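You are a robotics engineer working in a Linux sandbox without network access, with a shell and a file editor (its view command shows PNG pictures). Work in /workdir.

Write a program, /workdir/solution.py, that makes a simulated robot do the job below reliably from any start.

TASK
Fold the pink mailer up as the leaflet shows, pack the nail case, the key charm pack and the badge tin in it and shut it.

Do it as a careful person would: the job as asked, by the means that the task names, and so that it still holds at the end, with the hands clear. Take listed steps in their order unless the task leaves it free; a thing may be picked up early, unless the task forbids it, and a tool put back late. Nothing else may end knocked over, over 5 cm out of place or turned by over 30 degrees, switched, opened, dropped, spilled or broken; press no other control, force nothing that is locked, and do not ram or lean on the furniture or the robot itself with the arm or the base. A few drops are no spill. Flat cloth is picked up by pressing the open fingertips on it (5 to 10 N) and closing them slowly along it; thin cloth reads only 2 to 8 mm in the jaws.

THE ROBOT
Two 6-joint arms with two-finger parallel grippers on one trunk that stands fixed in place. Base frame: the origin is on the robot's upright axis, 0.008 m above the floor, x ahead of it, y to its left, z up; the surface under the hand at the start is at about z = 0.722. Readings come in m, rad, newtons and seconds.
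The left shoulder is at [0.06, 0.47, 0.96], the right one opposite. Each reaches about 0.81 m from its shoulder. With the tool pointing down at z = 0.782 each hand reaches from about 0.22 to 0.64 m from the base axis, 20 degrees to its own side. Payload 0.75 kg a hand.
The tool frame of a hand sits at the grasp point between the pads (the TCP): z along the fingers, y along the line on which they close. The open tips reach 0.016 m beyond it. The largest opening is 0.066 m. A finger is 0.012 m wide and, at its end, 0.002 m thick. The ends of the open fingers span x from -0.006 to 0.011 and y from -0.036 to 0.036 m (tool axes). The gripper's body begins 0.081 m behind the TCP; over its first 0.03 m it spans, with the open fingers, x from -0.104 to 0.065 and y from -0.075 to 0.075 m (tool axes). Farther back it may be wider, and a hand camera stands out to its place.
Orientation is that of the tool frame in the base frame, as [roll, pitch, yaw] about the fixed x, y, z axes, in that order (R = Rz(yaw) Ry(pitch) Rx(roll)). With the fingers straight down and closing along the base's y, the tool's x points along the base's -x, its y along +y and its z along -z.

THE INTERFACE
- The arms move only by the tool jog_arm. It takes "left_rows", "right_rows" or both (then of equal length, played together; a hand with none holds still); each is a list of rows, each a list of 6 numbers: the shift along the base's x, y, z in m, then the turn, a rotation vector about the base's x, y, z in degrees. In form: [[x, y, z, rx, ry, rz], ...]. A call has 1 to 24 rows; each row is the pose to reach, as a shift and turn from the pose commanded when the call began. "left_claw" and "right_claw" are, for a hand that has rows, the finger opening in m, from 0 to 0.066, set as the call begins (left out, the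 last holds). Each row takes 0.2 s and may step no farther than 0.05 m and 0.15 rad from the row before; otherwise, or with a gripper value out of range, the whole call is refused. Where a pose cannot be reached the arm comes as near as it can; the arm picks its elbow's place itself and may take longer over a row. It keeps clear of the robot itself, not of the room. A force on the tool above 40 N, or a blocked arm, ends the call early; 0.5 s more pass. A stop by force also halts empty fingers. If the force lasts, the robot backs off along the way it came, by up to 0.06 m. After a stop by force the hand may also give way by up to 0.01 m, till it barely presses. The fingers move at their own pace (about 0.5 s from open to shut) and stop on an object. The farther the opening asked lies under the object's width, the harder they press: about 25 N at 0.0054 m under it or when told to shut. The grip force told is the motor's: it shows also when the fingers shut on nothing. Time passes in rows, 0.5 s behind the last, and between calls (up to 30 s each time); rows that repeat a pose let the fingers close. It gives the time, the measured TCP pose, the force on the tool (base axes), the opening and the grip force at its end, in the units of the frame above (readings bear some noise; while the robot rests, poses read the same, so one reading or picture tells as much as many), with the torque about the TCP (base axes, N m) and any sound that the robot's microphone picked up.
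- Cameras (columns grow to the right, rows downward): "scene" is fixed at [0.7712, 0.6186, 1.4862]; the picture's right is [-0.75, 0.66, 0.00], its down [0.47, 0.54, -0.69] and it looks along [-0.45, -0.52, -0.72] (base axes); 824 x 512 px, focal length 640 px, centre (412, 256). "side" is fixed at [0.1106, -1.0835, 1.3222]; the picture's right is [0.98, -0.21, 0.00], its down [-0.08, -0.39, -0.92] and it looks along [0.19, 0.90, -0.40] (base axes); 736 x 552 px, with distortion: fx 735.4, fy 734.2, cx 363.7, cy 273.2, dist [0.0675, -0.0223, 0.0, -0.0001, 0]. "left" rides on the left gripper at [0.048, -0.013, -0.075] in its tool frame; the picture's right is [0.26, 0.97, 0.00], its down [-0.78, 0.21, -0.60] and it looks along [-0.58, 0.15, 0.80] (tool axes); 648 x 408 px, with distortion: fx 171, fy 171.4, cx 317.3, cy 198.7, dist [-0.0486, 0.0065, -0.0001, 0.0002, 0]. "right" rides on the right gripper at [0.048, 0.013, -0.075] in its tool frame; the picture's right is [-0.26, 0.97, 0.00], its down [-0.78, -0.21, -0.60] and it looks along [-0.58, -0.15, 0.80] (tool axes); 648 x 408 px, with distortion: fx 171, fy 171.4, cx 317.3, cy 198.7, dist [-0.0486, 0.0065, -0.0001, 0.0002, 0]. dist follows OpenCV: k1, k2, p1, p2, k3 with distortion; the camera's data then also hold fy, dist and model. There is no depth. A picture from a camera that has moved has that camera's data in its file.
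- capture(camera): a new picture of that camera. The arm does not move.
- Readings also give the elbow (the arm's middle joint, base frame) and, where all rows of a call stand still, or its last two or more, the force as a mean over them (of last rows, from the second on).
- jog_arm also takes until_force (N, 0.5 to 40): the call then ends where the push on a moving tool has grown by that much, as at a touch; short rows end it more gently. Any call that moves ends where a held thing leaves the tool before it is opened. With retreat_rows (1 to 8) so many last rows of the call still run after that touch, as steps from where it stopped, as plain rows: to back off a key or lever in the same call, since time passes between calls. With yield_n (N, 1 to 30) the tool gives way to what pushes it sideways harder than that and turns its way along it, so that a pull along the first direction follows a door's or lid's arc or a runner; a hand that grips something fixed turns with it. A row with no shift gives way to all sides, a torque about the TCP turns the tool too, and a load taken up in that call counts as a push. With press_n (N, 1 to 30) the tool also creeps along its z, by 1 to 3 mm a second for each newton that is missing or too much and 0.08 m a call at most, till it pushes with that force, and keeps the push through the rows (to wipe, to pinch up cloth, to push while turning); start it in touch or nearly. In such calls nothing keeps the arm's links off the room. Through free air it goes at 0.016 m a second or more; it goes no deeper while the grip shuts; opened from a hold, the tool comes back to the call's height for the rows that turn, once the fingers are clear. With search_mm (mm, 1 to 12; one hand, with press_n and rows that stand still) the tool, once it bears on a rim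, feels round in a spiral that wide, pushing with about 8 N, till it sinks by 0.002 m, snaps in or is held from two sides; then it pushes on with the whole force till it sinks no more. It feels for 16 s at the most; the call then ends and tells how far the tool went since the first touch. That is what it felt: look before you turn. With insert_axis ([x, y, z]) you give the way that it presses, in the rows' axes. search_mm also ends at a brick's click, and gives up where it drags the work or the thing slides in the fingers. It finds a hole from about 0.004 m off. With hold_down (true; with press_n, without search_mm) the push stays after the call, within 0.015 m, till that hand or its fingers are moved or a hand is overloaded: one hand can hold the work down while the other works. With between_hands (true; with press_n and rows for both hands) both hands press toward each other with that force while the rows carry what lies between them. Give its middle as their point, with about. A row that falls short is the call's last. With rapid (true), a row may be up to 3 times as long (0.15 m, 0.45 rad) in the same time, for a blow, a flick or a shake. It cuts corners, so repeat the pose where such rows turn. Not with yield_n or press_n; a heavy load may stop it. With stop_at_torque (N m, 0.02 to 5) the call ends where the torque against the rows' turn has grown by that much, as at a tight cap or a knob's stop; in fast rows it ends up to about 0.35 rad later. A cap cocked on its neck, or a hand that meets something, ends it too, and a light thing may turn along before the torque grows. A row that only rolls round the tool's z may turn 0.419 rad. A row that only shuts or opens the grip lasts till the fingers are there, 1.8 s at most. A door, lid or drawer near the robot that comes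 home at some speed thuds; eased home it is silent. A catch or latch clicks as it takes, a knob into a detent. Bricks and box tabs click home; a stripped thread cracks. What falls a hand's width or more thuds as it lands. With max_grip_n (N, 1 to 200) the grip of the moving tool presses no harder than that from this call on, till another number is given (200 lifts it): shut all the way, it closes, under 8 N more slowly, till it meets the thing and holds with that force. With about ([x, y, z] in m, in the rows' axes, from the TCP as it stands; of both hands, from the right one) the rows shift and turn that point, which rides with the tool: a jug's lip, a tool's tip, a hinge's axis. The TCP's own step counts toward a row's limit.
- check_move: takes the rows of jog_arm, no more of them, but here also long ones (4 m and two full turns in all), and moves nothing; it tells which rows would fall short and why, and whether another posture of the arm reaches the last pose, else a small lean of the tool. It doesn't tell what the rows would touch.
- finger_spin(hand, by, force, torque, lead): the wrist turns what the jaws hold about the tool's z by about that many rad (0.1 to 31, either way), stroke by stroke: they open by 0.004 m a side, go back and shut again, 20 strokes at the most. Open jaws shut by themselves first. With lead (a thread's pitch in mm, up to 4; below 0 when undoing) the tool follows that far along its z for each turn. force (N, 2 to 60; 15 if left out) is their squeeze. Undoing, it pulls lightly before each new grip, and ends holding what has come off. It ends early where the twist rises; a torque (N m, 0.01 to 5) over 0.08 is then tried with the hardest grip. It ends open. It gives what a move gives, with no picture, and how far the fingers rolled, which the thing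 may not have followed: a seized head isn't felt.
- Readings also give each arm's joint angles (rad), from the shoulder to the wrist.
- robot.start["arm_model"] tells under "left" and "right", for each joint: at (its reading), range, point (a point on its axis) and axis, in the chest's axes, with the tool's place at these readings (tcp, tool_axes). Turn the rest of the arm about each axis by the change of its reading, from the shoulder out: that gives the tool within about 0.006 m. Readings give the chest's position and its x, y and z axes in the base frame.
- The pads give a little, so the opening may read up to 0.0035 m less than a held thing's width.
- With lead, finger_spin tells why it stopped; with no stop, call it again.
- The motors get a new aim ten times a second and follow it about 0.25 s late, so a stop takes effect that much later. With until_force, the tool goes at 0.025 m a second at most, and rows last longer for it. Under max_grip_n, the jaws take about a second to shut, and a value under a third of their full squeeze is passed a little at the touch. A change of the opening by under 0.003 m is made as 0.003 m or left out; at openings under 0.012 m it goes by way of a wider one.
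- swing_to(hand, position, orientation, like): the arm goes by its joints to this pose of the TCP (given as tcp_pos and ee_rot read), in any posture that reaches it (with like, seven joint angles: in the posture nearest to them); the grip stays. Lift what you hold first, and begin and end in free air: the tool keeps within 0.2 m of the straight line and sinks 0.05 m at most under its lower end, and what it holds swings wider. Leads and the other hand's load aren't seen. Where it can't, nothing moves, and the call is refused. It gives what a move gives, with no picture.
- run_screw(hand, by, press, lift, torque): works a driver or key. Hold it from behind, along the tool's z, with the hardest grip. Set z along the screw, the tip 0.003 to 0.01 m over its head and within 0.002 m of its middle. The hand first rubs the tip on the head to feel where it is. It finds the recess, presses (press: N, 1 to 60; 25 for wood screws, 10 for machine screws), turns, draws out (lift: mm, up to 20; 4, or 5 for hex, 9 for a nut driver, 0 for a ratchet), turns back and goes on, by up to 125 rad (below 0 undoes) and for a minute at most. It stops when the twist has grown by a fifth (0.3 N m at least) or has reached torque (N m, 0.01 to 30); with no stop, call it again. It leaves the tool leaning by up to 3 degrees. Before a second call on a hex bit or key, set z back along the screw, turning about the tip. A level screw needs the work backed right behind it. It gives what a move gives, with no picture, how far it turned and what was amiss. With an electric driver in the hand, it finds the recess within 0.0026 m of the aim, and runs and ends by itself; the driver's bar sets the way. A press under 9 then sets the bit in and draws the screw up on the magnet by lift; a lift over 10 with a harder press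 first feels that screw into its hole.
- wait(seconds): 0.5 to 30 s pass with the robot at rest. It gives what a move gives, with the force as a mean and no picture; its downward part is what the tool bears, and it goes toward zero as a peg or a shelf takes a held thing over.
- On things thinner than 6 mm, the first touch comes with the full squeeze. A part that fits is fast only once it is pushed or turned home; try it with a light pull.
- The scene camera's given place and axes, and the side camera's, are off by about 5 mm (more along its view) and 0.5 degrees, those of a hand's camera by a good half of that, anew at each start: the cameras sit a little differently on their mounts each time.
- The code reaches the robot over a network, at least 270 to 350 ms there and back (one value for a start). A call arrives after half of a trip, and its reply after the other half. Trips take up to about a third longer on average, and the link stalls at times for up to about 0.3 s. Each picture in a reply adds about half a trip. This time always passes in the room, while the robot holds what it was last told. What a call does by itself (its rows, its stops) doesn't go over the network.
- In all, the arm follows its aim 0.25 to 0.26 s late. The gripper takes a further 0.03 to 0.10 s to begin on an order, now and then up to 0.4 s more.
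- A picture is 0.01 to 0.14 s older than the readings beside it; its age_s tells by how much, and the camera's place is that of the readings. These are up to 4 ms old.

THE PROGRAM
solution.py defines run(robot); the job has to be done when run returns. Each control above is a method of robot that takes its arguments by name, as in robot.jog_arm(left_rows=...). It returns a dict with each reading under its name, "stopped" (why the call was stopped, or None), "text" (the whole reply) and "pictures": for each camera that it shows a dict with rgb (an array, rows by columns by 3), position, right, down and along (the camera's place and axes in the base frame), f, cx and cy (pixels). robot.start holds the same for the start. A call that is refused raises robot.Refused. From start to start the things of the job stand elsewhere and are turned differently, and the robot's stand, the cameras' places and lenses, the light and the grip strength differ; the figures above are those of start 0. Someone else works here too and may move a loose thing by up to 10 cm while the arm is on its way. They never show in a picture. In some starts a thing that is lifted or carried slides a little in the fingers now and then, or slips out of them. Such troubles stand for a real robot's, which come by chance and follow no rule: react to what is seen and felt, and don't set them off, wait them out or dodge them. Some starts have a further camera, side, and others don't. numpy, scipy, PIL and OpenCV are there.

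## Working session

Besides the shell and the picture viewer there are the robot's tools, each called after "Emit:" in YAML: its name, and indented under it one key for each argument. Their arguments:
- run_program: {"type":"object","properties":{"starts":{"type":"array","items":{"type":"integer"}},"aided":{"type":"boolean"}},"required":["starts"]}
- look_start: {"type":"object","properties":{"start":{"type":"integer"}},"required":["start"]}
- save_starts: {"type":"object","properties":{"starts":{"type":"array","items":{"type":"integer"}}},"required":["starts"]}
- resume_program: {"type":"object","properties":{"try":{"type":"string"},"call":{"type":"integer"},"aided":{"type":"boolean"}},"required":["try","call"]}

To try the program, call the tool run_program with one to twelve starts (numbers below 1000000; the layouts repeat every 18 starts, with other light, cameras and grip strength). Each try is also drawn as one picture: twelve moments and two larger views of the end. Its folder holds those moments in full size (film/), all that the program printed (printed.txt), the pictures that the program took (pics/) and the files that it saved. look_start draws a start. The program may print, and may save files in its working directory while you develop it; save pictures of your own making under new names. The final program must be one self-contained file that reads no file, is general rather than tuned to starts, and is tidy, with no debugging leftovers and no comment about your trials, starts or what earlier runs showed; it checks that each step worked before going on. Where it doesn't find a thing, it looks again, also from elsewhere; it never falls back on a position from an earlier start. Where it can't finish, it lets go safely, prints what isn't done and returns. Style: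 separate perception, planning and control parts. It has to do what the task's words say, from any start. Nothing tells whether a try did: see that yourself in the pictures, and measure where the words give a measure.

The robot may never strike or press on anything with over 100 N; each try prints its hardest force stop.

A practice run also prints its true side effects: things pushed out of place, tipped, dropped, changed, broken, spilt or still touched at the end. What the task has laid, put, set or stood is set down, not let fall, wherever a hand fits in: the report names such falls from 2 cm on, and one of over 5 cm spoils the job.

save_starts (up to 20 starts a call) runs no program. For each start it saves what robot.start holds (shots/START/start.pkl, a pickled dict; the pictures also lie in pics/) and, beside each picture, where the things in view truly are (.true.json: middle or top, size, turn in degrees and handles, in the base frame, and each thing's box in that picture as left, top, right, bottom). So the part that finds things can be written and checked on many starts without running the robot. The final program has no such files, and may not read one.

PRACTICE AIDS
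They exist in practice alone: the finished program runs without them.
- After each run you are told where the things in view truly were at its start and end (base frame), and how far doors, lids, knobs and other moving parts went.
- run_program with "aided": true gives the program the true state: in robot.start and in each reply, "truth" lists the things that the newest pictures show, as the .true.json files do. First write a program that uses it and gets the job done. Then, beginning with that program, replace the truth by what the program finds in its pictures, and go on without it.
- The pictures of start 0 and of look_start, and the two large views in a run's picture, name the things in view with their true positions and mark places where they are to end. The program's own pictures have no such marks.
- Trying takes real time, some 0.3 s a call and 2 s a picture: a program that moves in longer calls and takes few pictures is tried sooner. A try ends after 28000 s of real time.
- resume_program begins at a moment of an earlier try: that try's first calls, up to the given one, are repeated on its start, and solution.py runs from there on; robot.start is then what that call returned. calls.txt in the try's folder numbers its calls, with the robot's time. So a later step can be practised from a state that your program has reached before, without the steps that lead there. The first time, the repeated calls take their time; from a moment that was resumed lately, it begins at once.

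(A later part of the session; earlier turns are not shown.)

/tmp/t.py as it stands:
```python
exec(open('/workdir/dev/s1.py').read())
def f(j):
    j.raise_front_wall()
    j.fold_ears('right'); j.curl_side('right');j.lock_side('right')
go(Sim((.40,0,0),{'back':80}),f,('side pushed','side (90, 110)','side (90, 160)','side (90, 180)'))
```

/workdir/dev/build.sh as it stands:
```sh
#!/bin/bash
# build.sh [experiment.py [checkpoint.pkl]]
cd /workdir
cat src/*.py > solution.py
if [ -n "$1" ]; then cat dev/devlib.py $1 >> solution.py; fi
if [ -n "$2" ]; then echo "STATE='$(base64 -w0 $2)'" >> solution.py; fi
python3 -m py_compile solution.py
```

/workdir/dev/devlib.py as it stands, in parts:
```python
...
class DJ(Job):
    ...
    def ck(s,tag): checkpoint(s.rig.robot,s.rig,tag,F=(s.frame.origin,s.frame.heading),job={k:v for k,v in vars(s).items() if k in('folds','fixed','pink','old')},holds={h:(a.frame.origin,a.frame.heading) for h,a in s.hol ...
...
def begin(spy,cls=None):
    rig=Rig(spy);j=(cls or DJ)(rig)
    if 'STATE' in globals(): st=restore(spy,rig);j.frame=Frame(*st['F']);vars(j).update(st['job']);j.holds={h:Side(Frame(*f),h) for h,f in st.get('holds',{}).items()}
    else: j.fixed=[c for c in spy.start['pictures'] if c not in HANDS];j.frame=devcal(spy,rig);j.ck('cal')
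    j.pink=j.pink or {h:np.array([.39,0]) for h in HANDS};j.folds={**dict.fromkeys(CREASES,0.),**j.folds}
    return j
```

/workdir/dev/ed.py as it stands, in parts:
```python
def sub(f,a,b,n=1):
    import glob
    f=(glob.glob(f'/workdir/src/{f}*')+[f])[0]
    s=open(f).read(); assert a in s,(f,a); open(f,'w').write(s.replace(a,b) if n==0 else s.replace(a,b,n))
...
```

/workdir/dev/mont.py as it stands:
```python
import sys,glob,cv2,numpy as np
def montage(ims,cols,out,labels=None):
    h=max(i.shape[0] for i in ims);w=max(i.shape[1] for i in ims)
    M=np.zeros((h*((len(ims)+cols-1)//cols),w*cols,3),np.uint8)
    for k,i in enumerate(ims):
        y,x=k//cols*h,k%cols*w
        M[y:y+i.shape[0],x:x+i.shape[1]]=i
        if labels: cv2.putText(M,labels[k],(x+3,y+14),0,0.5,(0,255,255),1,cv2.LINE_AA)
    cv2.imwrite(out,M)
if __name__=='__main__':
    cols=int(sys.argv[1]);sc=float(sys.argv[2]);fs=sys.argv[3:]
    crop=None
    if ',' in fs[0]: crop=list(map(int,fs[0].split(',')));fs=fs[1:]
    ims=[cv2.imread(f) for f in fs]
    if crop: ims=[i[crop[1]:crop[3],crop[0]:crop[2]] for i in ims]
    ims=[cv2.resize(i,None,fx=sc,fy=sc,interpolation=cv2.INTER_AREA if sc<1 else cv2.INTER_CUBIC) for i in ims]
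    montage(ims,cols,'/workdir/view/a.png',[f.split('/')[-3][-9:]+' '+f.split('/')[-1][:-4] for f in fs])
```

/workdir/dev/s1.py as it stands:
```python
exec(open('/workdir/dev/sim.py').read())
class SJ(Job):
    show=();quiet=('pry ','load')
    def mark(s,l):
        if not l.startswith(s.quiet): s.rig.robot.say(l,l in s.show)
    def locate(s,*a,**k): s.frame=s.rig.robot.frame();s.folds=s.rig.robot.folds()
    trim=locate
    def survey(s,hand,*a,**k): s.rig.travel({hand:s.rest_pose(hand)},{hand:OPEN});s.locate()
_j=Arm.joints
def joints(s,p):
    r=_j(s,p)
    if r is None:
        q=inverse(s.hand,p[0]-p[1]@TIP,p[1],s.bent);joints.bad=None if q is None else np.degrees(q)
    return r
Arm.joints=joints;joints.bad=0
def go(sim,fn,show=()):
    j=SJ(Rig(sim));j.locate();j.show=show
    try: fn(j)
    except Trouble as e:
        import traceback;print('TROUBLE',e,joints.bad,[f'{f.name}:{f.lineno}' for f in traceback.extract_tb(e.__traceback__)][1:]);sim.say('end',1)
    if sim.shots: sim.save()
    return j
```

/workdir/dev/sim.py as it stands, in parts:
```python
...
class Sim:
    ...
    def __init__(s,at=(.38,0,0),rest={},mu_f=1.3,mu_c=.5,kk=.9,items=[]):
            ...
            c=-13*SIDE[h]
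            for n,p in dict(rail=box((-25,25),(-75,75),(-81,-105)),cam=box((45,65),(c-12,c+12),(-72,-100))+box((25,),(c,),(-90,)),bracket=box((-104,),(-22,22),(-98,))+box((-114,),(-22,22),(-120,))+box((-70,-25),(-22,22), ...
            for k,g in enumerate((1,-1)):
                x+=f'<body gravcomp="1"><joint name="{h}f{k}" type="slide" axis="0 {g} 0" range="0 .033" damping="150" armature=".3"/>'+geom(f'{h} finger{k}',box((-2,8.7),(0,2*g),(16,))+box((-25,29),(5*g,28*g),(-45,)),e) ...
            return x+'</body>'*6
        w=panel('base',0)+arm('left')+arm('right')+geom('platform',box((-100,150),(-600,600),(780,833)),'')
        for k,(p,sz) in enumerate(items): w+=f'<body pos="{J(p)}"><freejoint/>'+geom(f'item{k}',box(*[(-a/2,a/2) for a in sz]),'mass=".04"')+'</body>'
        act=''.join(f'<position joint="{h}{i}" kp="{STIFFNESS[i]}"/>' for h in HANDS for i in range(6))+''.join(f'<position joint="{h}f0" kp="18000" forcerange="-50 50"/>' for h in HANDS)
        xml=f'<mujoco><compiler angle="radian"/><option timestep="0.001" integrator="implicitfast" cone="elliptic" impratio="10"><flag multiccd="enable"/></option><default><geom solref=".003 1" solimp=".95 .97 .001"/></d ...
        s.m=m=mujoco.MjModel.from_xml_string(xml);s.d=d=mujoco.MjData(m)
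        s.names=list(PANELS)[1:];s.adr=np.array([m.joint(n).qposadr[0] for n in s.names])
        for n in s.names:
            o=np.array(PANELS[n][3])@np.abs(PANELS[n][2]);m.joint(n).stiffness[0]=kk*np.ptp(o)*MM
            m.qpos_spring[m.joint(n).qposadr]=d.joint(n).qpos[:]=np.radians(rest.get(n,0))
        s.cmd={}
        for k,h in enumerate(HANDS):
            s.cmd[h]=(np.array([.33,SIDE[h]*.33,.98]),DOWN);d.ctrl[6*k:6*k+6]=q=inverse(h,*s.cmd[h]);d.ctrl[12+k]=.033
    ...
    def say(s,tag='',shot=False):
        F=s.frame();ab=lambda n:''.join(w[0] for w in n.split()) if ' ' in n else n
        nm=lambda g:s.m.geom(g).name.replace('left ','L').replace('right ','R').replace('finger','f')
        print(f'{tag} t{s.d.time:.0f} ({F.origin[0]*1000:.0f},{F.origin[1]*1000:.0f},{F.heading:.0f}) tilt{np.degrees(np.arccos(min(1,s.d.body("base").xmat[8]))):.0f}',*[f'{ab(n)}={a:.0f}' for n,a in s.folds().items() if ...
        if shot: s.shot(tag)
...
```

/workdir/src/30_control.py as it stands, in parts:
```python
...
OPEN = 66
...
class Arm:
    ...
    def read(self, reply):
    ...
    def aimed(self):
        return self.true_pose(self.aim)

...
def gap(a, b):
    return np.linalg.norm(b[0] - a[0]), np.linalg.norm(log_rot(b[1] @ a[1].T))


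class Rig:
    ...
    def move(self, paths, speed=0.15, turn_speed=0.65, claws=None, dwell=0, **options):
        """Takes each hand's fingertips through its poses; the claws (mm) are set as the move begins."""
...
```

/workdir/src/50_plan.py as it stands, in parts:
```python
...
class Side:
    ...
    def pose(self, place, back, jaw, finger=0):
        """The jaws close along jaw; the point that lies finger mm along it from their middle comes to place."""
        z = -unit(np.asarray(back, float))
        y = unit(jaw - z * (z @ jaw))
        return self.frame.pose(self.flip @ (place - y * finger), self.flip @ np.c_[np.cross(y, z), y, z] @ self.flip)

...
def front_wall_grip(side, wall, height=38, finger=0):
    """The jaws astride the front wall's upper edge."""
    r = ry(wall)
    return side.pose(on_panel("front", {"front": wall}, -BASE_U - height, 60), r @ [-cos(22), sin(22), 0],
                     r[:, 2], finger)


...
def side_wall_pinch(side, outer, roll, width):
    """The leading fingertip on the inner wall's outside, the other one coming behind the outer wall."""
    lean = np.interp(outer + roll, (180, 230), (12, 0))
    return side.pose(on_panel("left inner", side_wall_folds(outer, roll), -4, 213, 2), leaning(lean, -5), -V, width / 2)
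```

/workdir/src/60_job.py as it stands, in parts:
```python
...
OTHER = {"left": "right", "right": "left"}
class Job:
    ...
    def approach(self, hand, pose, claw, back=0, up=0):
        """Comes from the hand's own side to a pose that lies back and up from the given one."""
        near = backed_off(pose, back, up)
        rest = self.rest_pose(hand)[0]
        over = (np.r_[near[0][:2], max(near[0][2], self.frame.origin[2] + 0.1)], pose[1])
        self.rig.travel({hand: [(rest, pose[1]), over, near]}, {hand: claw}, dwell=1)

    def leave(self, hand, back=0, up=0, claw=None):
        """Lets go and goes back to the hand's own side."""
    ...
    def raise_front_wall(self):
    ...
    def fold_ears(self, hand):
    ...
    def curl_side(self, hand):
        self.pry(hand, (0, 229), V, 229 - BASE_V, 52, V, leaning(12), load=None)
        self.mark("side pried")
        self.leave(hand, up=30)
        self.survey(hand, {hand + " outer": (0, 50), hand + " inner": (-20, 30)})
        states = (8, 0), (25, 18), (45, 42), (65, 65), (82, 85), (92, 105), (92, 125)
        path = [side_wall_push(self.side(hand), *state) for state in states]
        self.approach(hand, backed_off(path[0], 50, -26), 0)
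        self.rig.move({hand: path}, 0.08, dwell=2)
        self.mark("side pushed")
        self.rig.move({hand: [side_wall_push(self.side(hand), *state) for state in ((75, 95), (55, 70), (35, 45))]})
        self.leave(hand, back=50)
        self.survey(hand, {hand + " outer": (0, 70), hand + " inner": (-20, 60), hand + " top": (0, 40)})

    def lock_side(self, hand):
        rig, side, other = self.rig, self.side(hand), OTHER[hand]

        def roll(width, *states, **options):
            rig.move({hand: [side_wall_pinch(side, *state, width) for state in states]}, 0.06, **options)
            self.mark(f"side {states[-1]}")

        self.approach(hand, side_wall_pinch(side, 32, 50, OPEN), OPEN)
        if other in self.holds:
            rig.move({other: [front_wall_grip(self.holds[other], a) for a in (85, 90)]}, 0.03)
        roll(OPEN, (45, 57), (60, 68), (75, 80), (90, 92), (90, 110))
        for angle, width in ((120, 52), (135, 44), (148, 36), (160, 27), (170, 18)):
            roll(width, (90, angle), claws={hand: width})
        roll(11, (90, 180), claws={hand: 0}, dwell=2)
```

```bash
cd /workdir && cat > /tmp/e.py <<'E'
exec(open('/workdir/dev/ed.py').read())
sub('dev/sim.py','impratio="10">','impratio="10" noslip_iterations="3">')
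sub('60','''        self.approach(hand, side_wall_pinch(side, 32, 50, OPEN), OPEN)
        if other in self.holds:
            rig.move({other: [front_wall_grip(self.holds[other], a) for a in (85, 90)]}, 0.03)
        roll(OPEN, (45, 57), (60, 68), (75, 80), (90, 92), (90, 110))
''','''        self.approach(hand, side_wall_pinch(side, 32, 50, OPEN), OPEN)
        roll(OPEN, (45, 57))
        roll(OPEN, (60, 68), (75, 80))
        roll(OPEN, (90, 92), (90, 110))
''')
sub('60','rig, side, other = self.rig, self.side(hand), OTHER[hand]','rig, side = self.rig, self.side(hand)')
sub('60','''        self.leave(hand, back=50)
        self.survey(hand, {hand + " outer": (0, 70)''','''        self.leave(hand, back=50)
        for other, side in self.holds.items():
            self.rig.move({other: [front_wall_grip(side, a) for a in (85, 90)]}, 0.03)
        self.survey(hand, {hand + " outer": (0, 70)''')
sub('dev/s1.py',"s.rig.robot.say(l,l in s.show)","s.rig.robot.say(l+''.join(f' e{h[0]}{np.int32((a.pose[0]-a.aimed[0])*1000)}' for h,a in s.rig.arms.items() if gap(a.pose,a.aimed)[0]>.003),l in s.show)")
E
python3 /tmp/e.py; sed -i "s/go(Sim.*/go(Sim((.40,0,0),{'back':80}),f,('side (45, 57)','side (75, 80)','side (90, 110)','side (90, 180)'))/" /tmp/t.py; python3 /tmp/t.py
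```

```text
front pried el[-3 -1  0] t34 (402,-4,1) tilt0 front=78 back=77 | base/Rf0:8 base/Rf1:6 table/Lf1:10 front/Lf1:8
front held el[-4 -6  0] t39 (399,-11,-0) tilt0 front=75 | base/Rf0:14 base/Rf1:10 front/Lf1:28 front/Rroot0:7 front/Lf0:31
front ear pushed t52 (407,-0,2) tilt0 rfe=140 | base/Rf0:4 base/Rf1:5 front/Lf0:30 front/Lf1:25 Rfront ear/Rf1:2
front ear t53 (405,1,2) tilt0 rfe=74 | front/Lf0:14 front/Lf1:14 Rfront ear/Rf1:2
back ear pushed er[ 2 -3  0] t61 (406,1,2) tilt0 back=82 rbe=140 | front/Lf0:15 front/Lf1:14 Rback ear/Rf0:1 Rback ear/Rf1:2
back ear t63 (405,1,2) tilt0 back=77 rbe=73 | front/Lf0:15 front/Lf1:14 Rback ear/Rf1:2 Rback ear/Rf0:1
side pried el[-2  0 -2] t92 (401,-2,1) tilt1 ro=33 rt=-3 ri=-4 | front/Lf0:26 front/Lf1:23 table/Rf1:10 Rinner/Rf1:5 Rinner/Rf0:2
side pushed t105 (402,-3,1) tilt0 rfe=89 rbe=89 ro=87 rt=67 ri=57 | front/Lf0:30 front/Lf1:25 Rinner/Rf0:1 Rinner/Rf1:1
side (45, 57) el[-3 -2  0] t117 (401,-4,1) tilt0 front=86 rfe=82 rbe=73 ro=44 rt=33 ri=29 | front/Lf0:30 front/Lf1:25 Rinner/Rf0:1 Rinner/Rf1:1
side (75, 80) el[-3 -2  0] t119 (401,-4,1) tilt0 back=74 rfe=87 rbe=82 ro=69 rt=47 ri=40 | front/Lf0:14 front/Lf1:14 Rinner/Rf1:1
side (90, 110) el[-3 -2  0] t121 (401,-4,1) tilt0 rfe=88 rbe=87 ro=83 rt=59 ri=54 | front/Lf0:23 front/Lf1:15 Rinner/Rf1:1
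side (90, 120) el[-3 -3  0] t121 (401,-5,1) tilt0 ro=86 rt=64 | front/Lf0:26 front/Lf1:24 Rinner/Rf1:2 Router/Rf0:4
side (90, 135) er[1 2 3] t122 (403,-1,1) tilt0 rt=59 ri=74 | front/Lf0:24 front/Lf1:25 Router/Rf0:8 Rinner/Rf1:3
side (90, 148) er[1 2 3] t123 (405,0,1) tilt0 ro=88 rt=68 ri=79 | front/Lf0:27 front/Lf1:25 Router/Rf0:9 Rinner/Rf1:3
side (90, 160) er[1 3 4] t124 (405,-0,2) tilt0 rt=70 ri=87 | front/Lf0:26 front/Lf1:14 Router/Rf0:7 Rinner/Rf1:3
side (90, 170) er[2 2 6] t125 (405,0,2) tilt0 ri=96 | front/Lf0:14 front/Lf1:13 Router/Rf0:13 Rinner/Rf1:4
side (90, 180) el[4 0 9] er[8 0 7] t126 (411,-3,2) tilt1 back=72 rt=90 ri=91 | front/Lf0:18 front/Lf1:22 Router/Rf0:27 Rinner/Rf1:25
```

View /workdir/view/a.png

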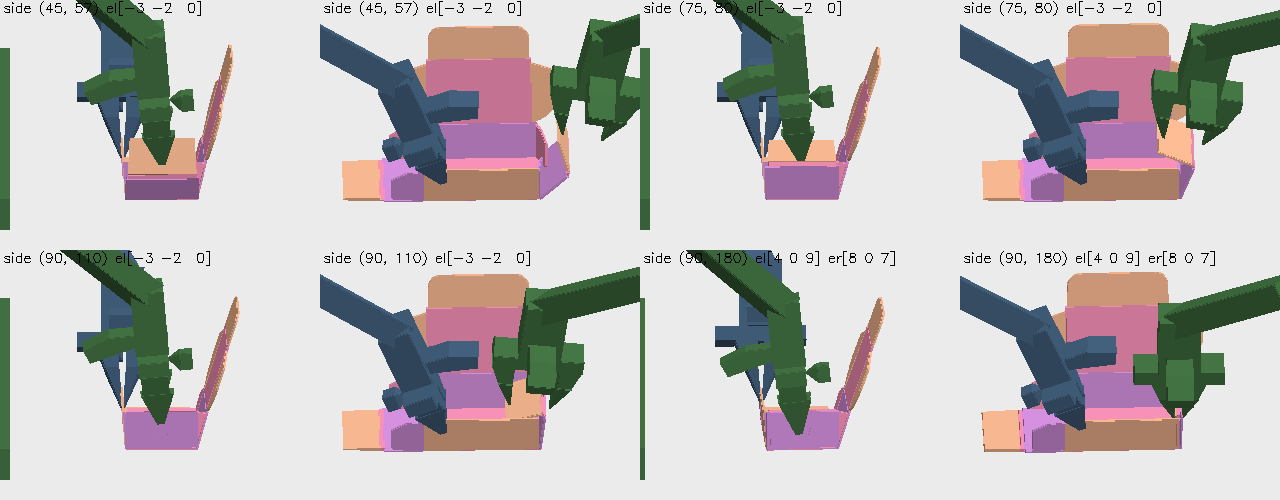

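```bash
cd /workdir && cat > dev/e12.py <<'E'
def main(spy):
    j=begin(spy); j.survey('left',{'back':(40,100)})
    j.raise_front_wall(); j.ck('front')
    j.fold_ears('right'); j.ck('ears')
    j.curl_side('right'); j.ck('curl')
    j.lock_side('right'); j.ck('lock')
E
dev/build.sh dev/e12.py runs/016_start8/ck_back.pkl
```

```text
(no output)
```

Emit:
resume_program:
  try: "016_start8"
  call: 95
  aided: true

```text
start 8: the program ran to its end; ended at 239 s after 36 calls; force stops 0; side effects: order box right front ear is still touched; picture: runs/019_start8/film.png
truly, at the start (base frame, m): pink mailer middle [0.322, 0.01, 0.737], turned -88.0 degrees; nail case middle [0.356, -0.318, 0.744], turned 114.0 degrees; pink mailer inside top [0.326, 0.01, 0.739], turned -88.0 degrees; key charm pack middle [0.466, -0.349, 0.745], turned 92.0 degrees; badge tin middle [0.431, 0.263, 0.745], turned 9.0 degrees; pink mailer right inner wall middle [0.33, -0.189, 0.737], turned to 0.0 degrees (shut 90.0, open 0.0); pink mailer right wall top middle [0.328, -0.155, 0.737], turned to 0.0 degrees (shut 90.0, open 0.0); pink mailer right outer wall middle [0.327, -0.12, 0.737], turned to -0.0 degrees (shut 90.0, open 0.0); pink mailer front wall middle [0.232, 0.006, 0.737], turned to -0.0 degrees (shut 90.0, open 0.0); pink mailer right front ear middle [0.238, -0.115, 0.737], turned to -0.0 degrees (shut 90.0, open 0.0); pink mailer left front ear middle [0.228, 0.127, 0.737], turned to -0.0 degrees (shut 90.0, open 0.0); pink mailer left outer wall middle [0.316, 0.14, 0.737], turned to -0.0 degrees (shut 90.0, open 0.0); pink mailer right back ear middle [0.416, -0.108, 0.737], turned to 0.0 degrees (shut 90.0, open 0.0); pink mailer left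 wall top middle [0.315, 0.175, 0.737], turned to 0.0 degrees (shut 90.0, open 0.0); pink mailer back wall middle [0.412, 0.014, 0.737], turned to -0.0 degrees (shut 90.0, open 0.0); pink mailer left back ear middle [0.406, 0.135, 0.737], turned to 0.0 degrees (shut 90.0, open 0.0)
truly, at the end (base frame, m): pink mailer middle [0.404, 0.016, 0.737], turned -98.0 degrees; nail case middle [0.356, -0.318, 0.744], turned 114.0 degrees; pink mailer inside top [0.408, 0.016, 0.739], turned -98.0 degrees; key charm pack middle [0.466, -0.349, 0.745], turned 92.0 degrees; badge tin middle [0.434, 0.269, 0.745], turned 16.0 degrees; pink mailer right front ear middle [0.299, -0.092, 0.737], turned to -0.0 degrees (shut 90.0, open 0.0); pink mailer front wall middle [0.315, 0.028, 0.737], turned to -0.0 degrees (shut 90.0, open 0.0); pink mailer left front ear middle [0.332, 0.148, 0.738], turned to 0.8 degrees (shut 90.0, open 0.0); pink mailer right outer wall middle [0.387, -0.113, 0.737], turned to 0.0 degrees (shut 90.0, open 0.0); pink mailer right wall top middle [0.382, -0.147, 0.737], turned to -0.1 degrees (shut 90.0, open 0.0); pink mailer left outer wall middle [0.422, 0.145, 0.737], turned to 0.0 degrees (shut 90.0, open 0.0); pink mailer right inner wall middle [0.377, -0.181, 0.737], turned to 0.2 degrees (shut 90.0, open 0.0); pink mailer left wall top middle [0.427, 0.18, 0.737], turned to 0.0 degrees (shut 90.0, open 0.0); pink mailer back wall middle [0.469, 0.007, 0.768], turned to 78.0 degrees (shut 90.0, open 0.0); pink mailer left back ear middle [0.484, 0.128, 0.767], turned to 3.4 degrees (shut 90.0, open 0.0); pink mailer right back ear middle [0.457, -0.113, 0.766], turned to -9.1 degrees (shut 90.0, open 0.0)
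truly, parts that move: pink mailer right inner wall turns from 90 (shut) to 0 (open) degrees: 0 at the start, 0 to 0.2 on the way, 0.2 at the end; pink mailer right wall top turns from 90 (shut) to 0 (open) degrees: 0 at the start, -0.1 to 0 on the way, -0.1 at the end; pink mailer right outer wall turns from 90 (shut) to 0 (open) degrees: -0 at the start, -0 to 0.1 on the way, 0 at the end; pink mailer front wall turns from 90 (shut) to 0 (open) degrees: -0 at the start, -0 to 0.1 on the way, -0 at the end; pink mailer right front ear turns from 90 (shut) to 0 (open) degrees: -0 at the start, -0 to 1.3 on the way, -0 at the end; pink mailer left front ear turns from 90 (shut) to 0 (open) degrees: -0 at the start, -0 to 0.9 on the way, 0.8 at the end; pink mailer left outer wall turns from 90 (shut) to 0 (open) degrees: -0 at the start, -0 to 0.7 on the way, 0 at the end; pink mailer right back ear turns from 90 (shut) to 0 (open) degrees: 0 at the start, -9.1 to 0 on the way, -9.1 at the end
```

```bash
cd /workdir && dev/o 260; tail -3 runs/019*/calls.txt | cut -c1-100
```

```text
== runs/019_start8
97 survey [213.0, 0.94] d[-8. -5.3 0.5] -1.2 (395,10,-5) bw=80 lbe=4 rbe=-9
103 trim [88.0, 0.98] d[-5.4 -4.3 -0.2] -1.2 
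 :0.2 :2.0 0-10:2.6 2-10:2.3 5-10:2.0 8-11:0.1 13-14:0.1 19-17:0.1 27-20:0.1 36-20:0.0 47-20:0.1 58-20:0.1 69-20:0.1 80-20:0.0 
121 front pried t219 (396,5,-7) | l w30 q0 F[-9 11 3] e[-1 0 0] r w30 q0 F[ 8 9 17] e[ 0 -3 0]
125 front held t224 (396,5,-7) | l w0 q25 F[ 1 -2 3] e[-4 3 -8] r w30 q0 F[ 8 9 17] e[ 0 -3 0]
129 survey [245.0, 0.93] d[-6.9 -5. -0.2] -0.9 (396,6,-7) 
CHECKPOINT front call 129
NOTE 131 ["right hand out of reach, approached as far as the arm can: row 4 (row 4: the arm would meet the robot's body; short by 0.015 m and 0.0 rad)"]
Traceback (most recent call last):
 File "solution.py", line 1056, in run
 try: main(spy)
  ~~~~^^^^^
 File "solution.py", line 1109, in main
 j.fold_ears('right'); j.ck('ears')
 ~~~~~~~~~~~^^^^^^^^^
 File "solution.py", line 980, in fold_ears
 self.rig.move({hand: path}, 0.08)
 ~~~~~~~~~~~~~^^^^^^^^^^^^^^^^^^^^
 File "solution.py", line 399, in move
 raise Trouble(self.reply["stopped"] or "a hand fell short of its path")
<run_path>.Trouble: a hand fell short of its path

129 231.9 s capture
130 237.2 s jog_arm
131 238.9 s jog_arm
```

```bash
cd /workdir && python3 - <<'E'
import cv2,sys,glob,numpy as np
sys.path.insert(0,'dev')
from mont import montage
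fs=sorted(glob.glob('runs/018_start8/c*left.png'))[1::2]
ims=[cv2.resize(cv2.imread(f)[148:198,285:340],None,fx=7,fy=7,interpolation=cv2.INTER_CUBIC) for f in fs]
montage(ims,3,'view/a.png')
E
```

```text
(no output)
```

View /workdir/view/a.png

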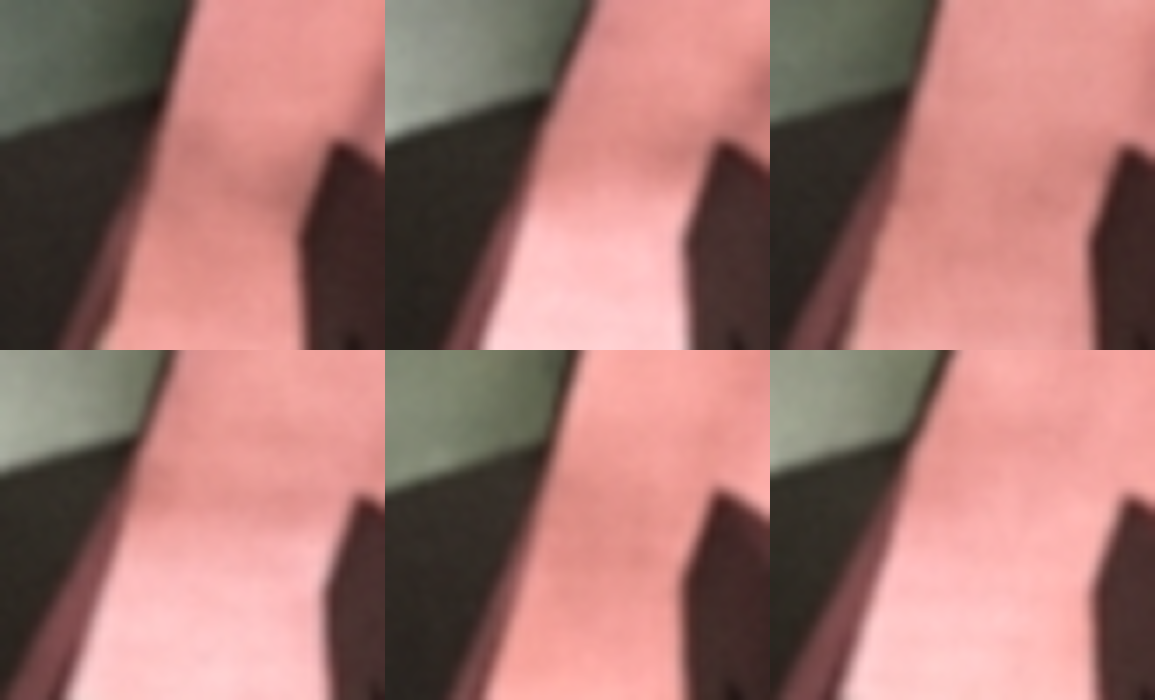

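```bash
cd /workdir; wc -l src/*.py dev/*.py; cat dev/build.sh
```

```text
    97 src/10_kin.py
   116 src/20_model.py
   217 src/30_control.py
   296 src/40_vision.py
    90 src/50_plan.py
   200 src/60_job.py
    21 dev/a1.py
    13 dev/a2.py
    26 dev/a3.py
    11 dev/a4.py
    32 dev/a5.py
    17 dev/a6.py
    89 dev/devlib.py
    15 dev/e1.py
     4 dev/e10.py
    25 dev/e11.py
     6 dev/e12.py
    22 dev/e2.py
    23 dev/e3.py
    20 dev/e4.py
    24 dev/e5.py
    35 dev/e6.py
    37 dev/e7.py
    39 dev/e8.py
    40 dev/e9.py
    27 dev/ed.py
    61 dev/flatfit.py
    31 dev/geo.py
    19 dev/handview.py
    27 dev/kin.py
    11 dev/lg.py
    85 dev/lib0.py
    17 dev/mont.py
    20 dev/ortho.py
     8 dev/ortho2.py
    25 dev/pre.py
    22 dev/s1.py
    10 dev/showlog.py
    99 dev/sim.py
    17 dev/survey.py
    47 dev/tipfit.py
     9 dev/tr.py
  2050 total
#!/bin/bash
# build.sh [experiment.py [checkpoint.pkl]]
cd /workdir
cat src/*.py > solution.py
if [ -n "$1" ]; then cat dev/devlib.py $1 >> solution.py; fi
if [ -n "$2" ]; then echo "STATE='$(base64 -w0 $2)'" >> solution.py; fi
python3 -m py_compile solution.py
```

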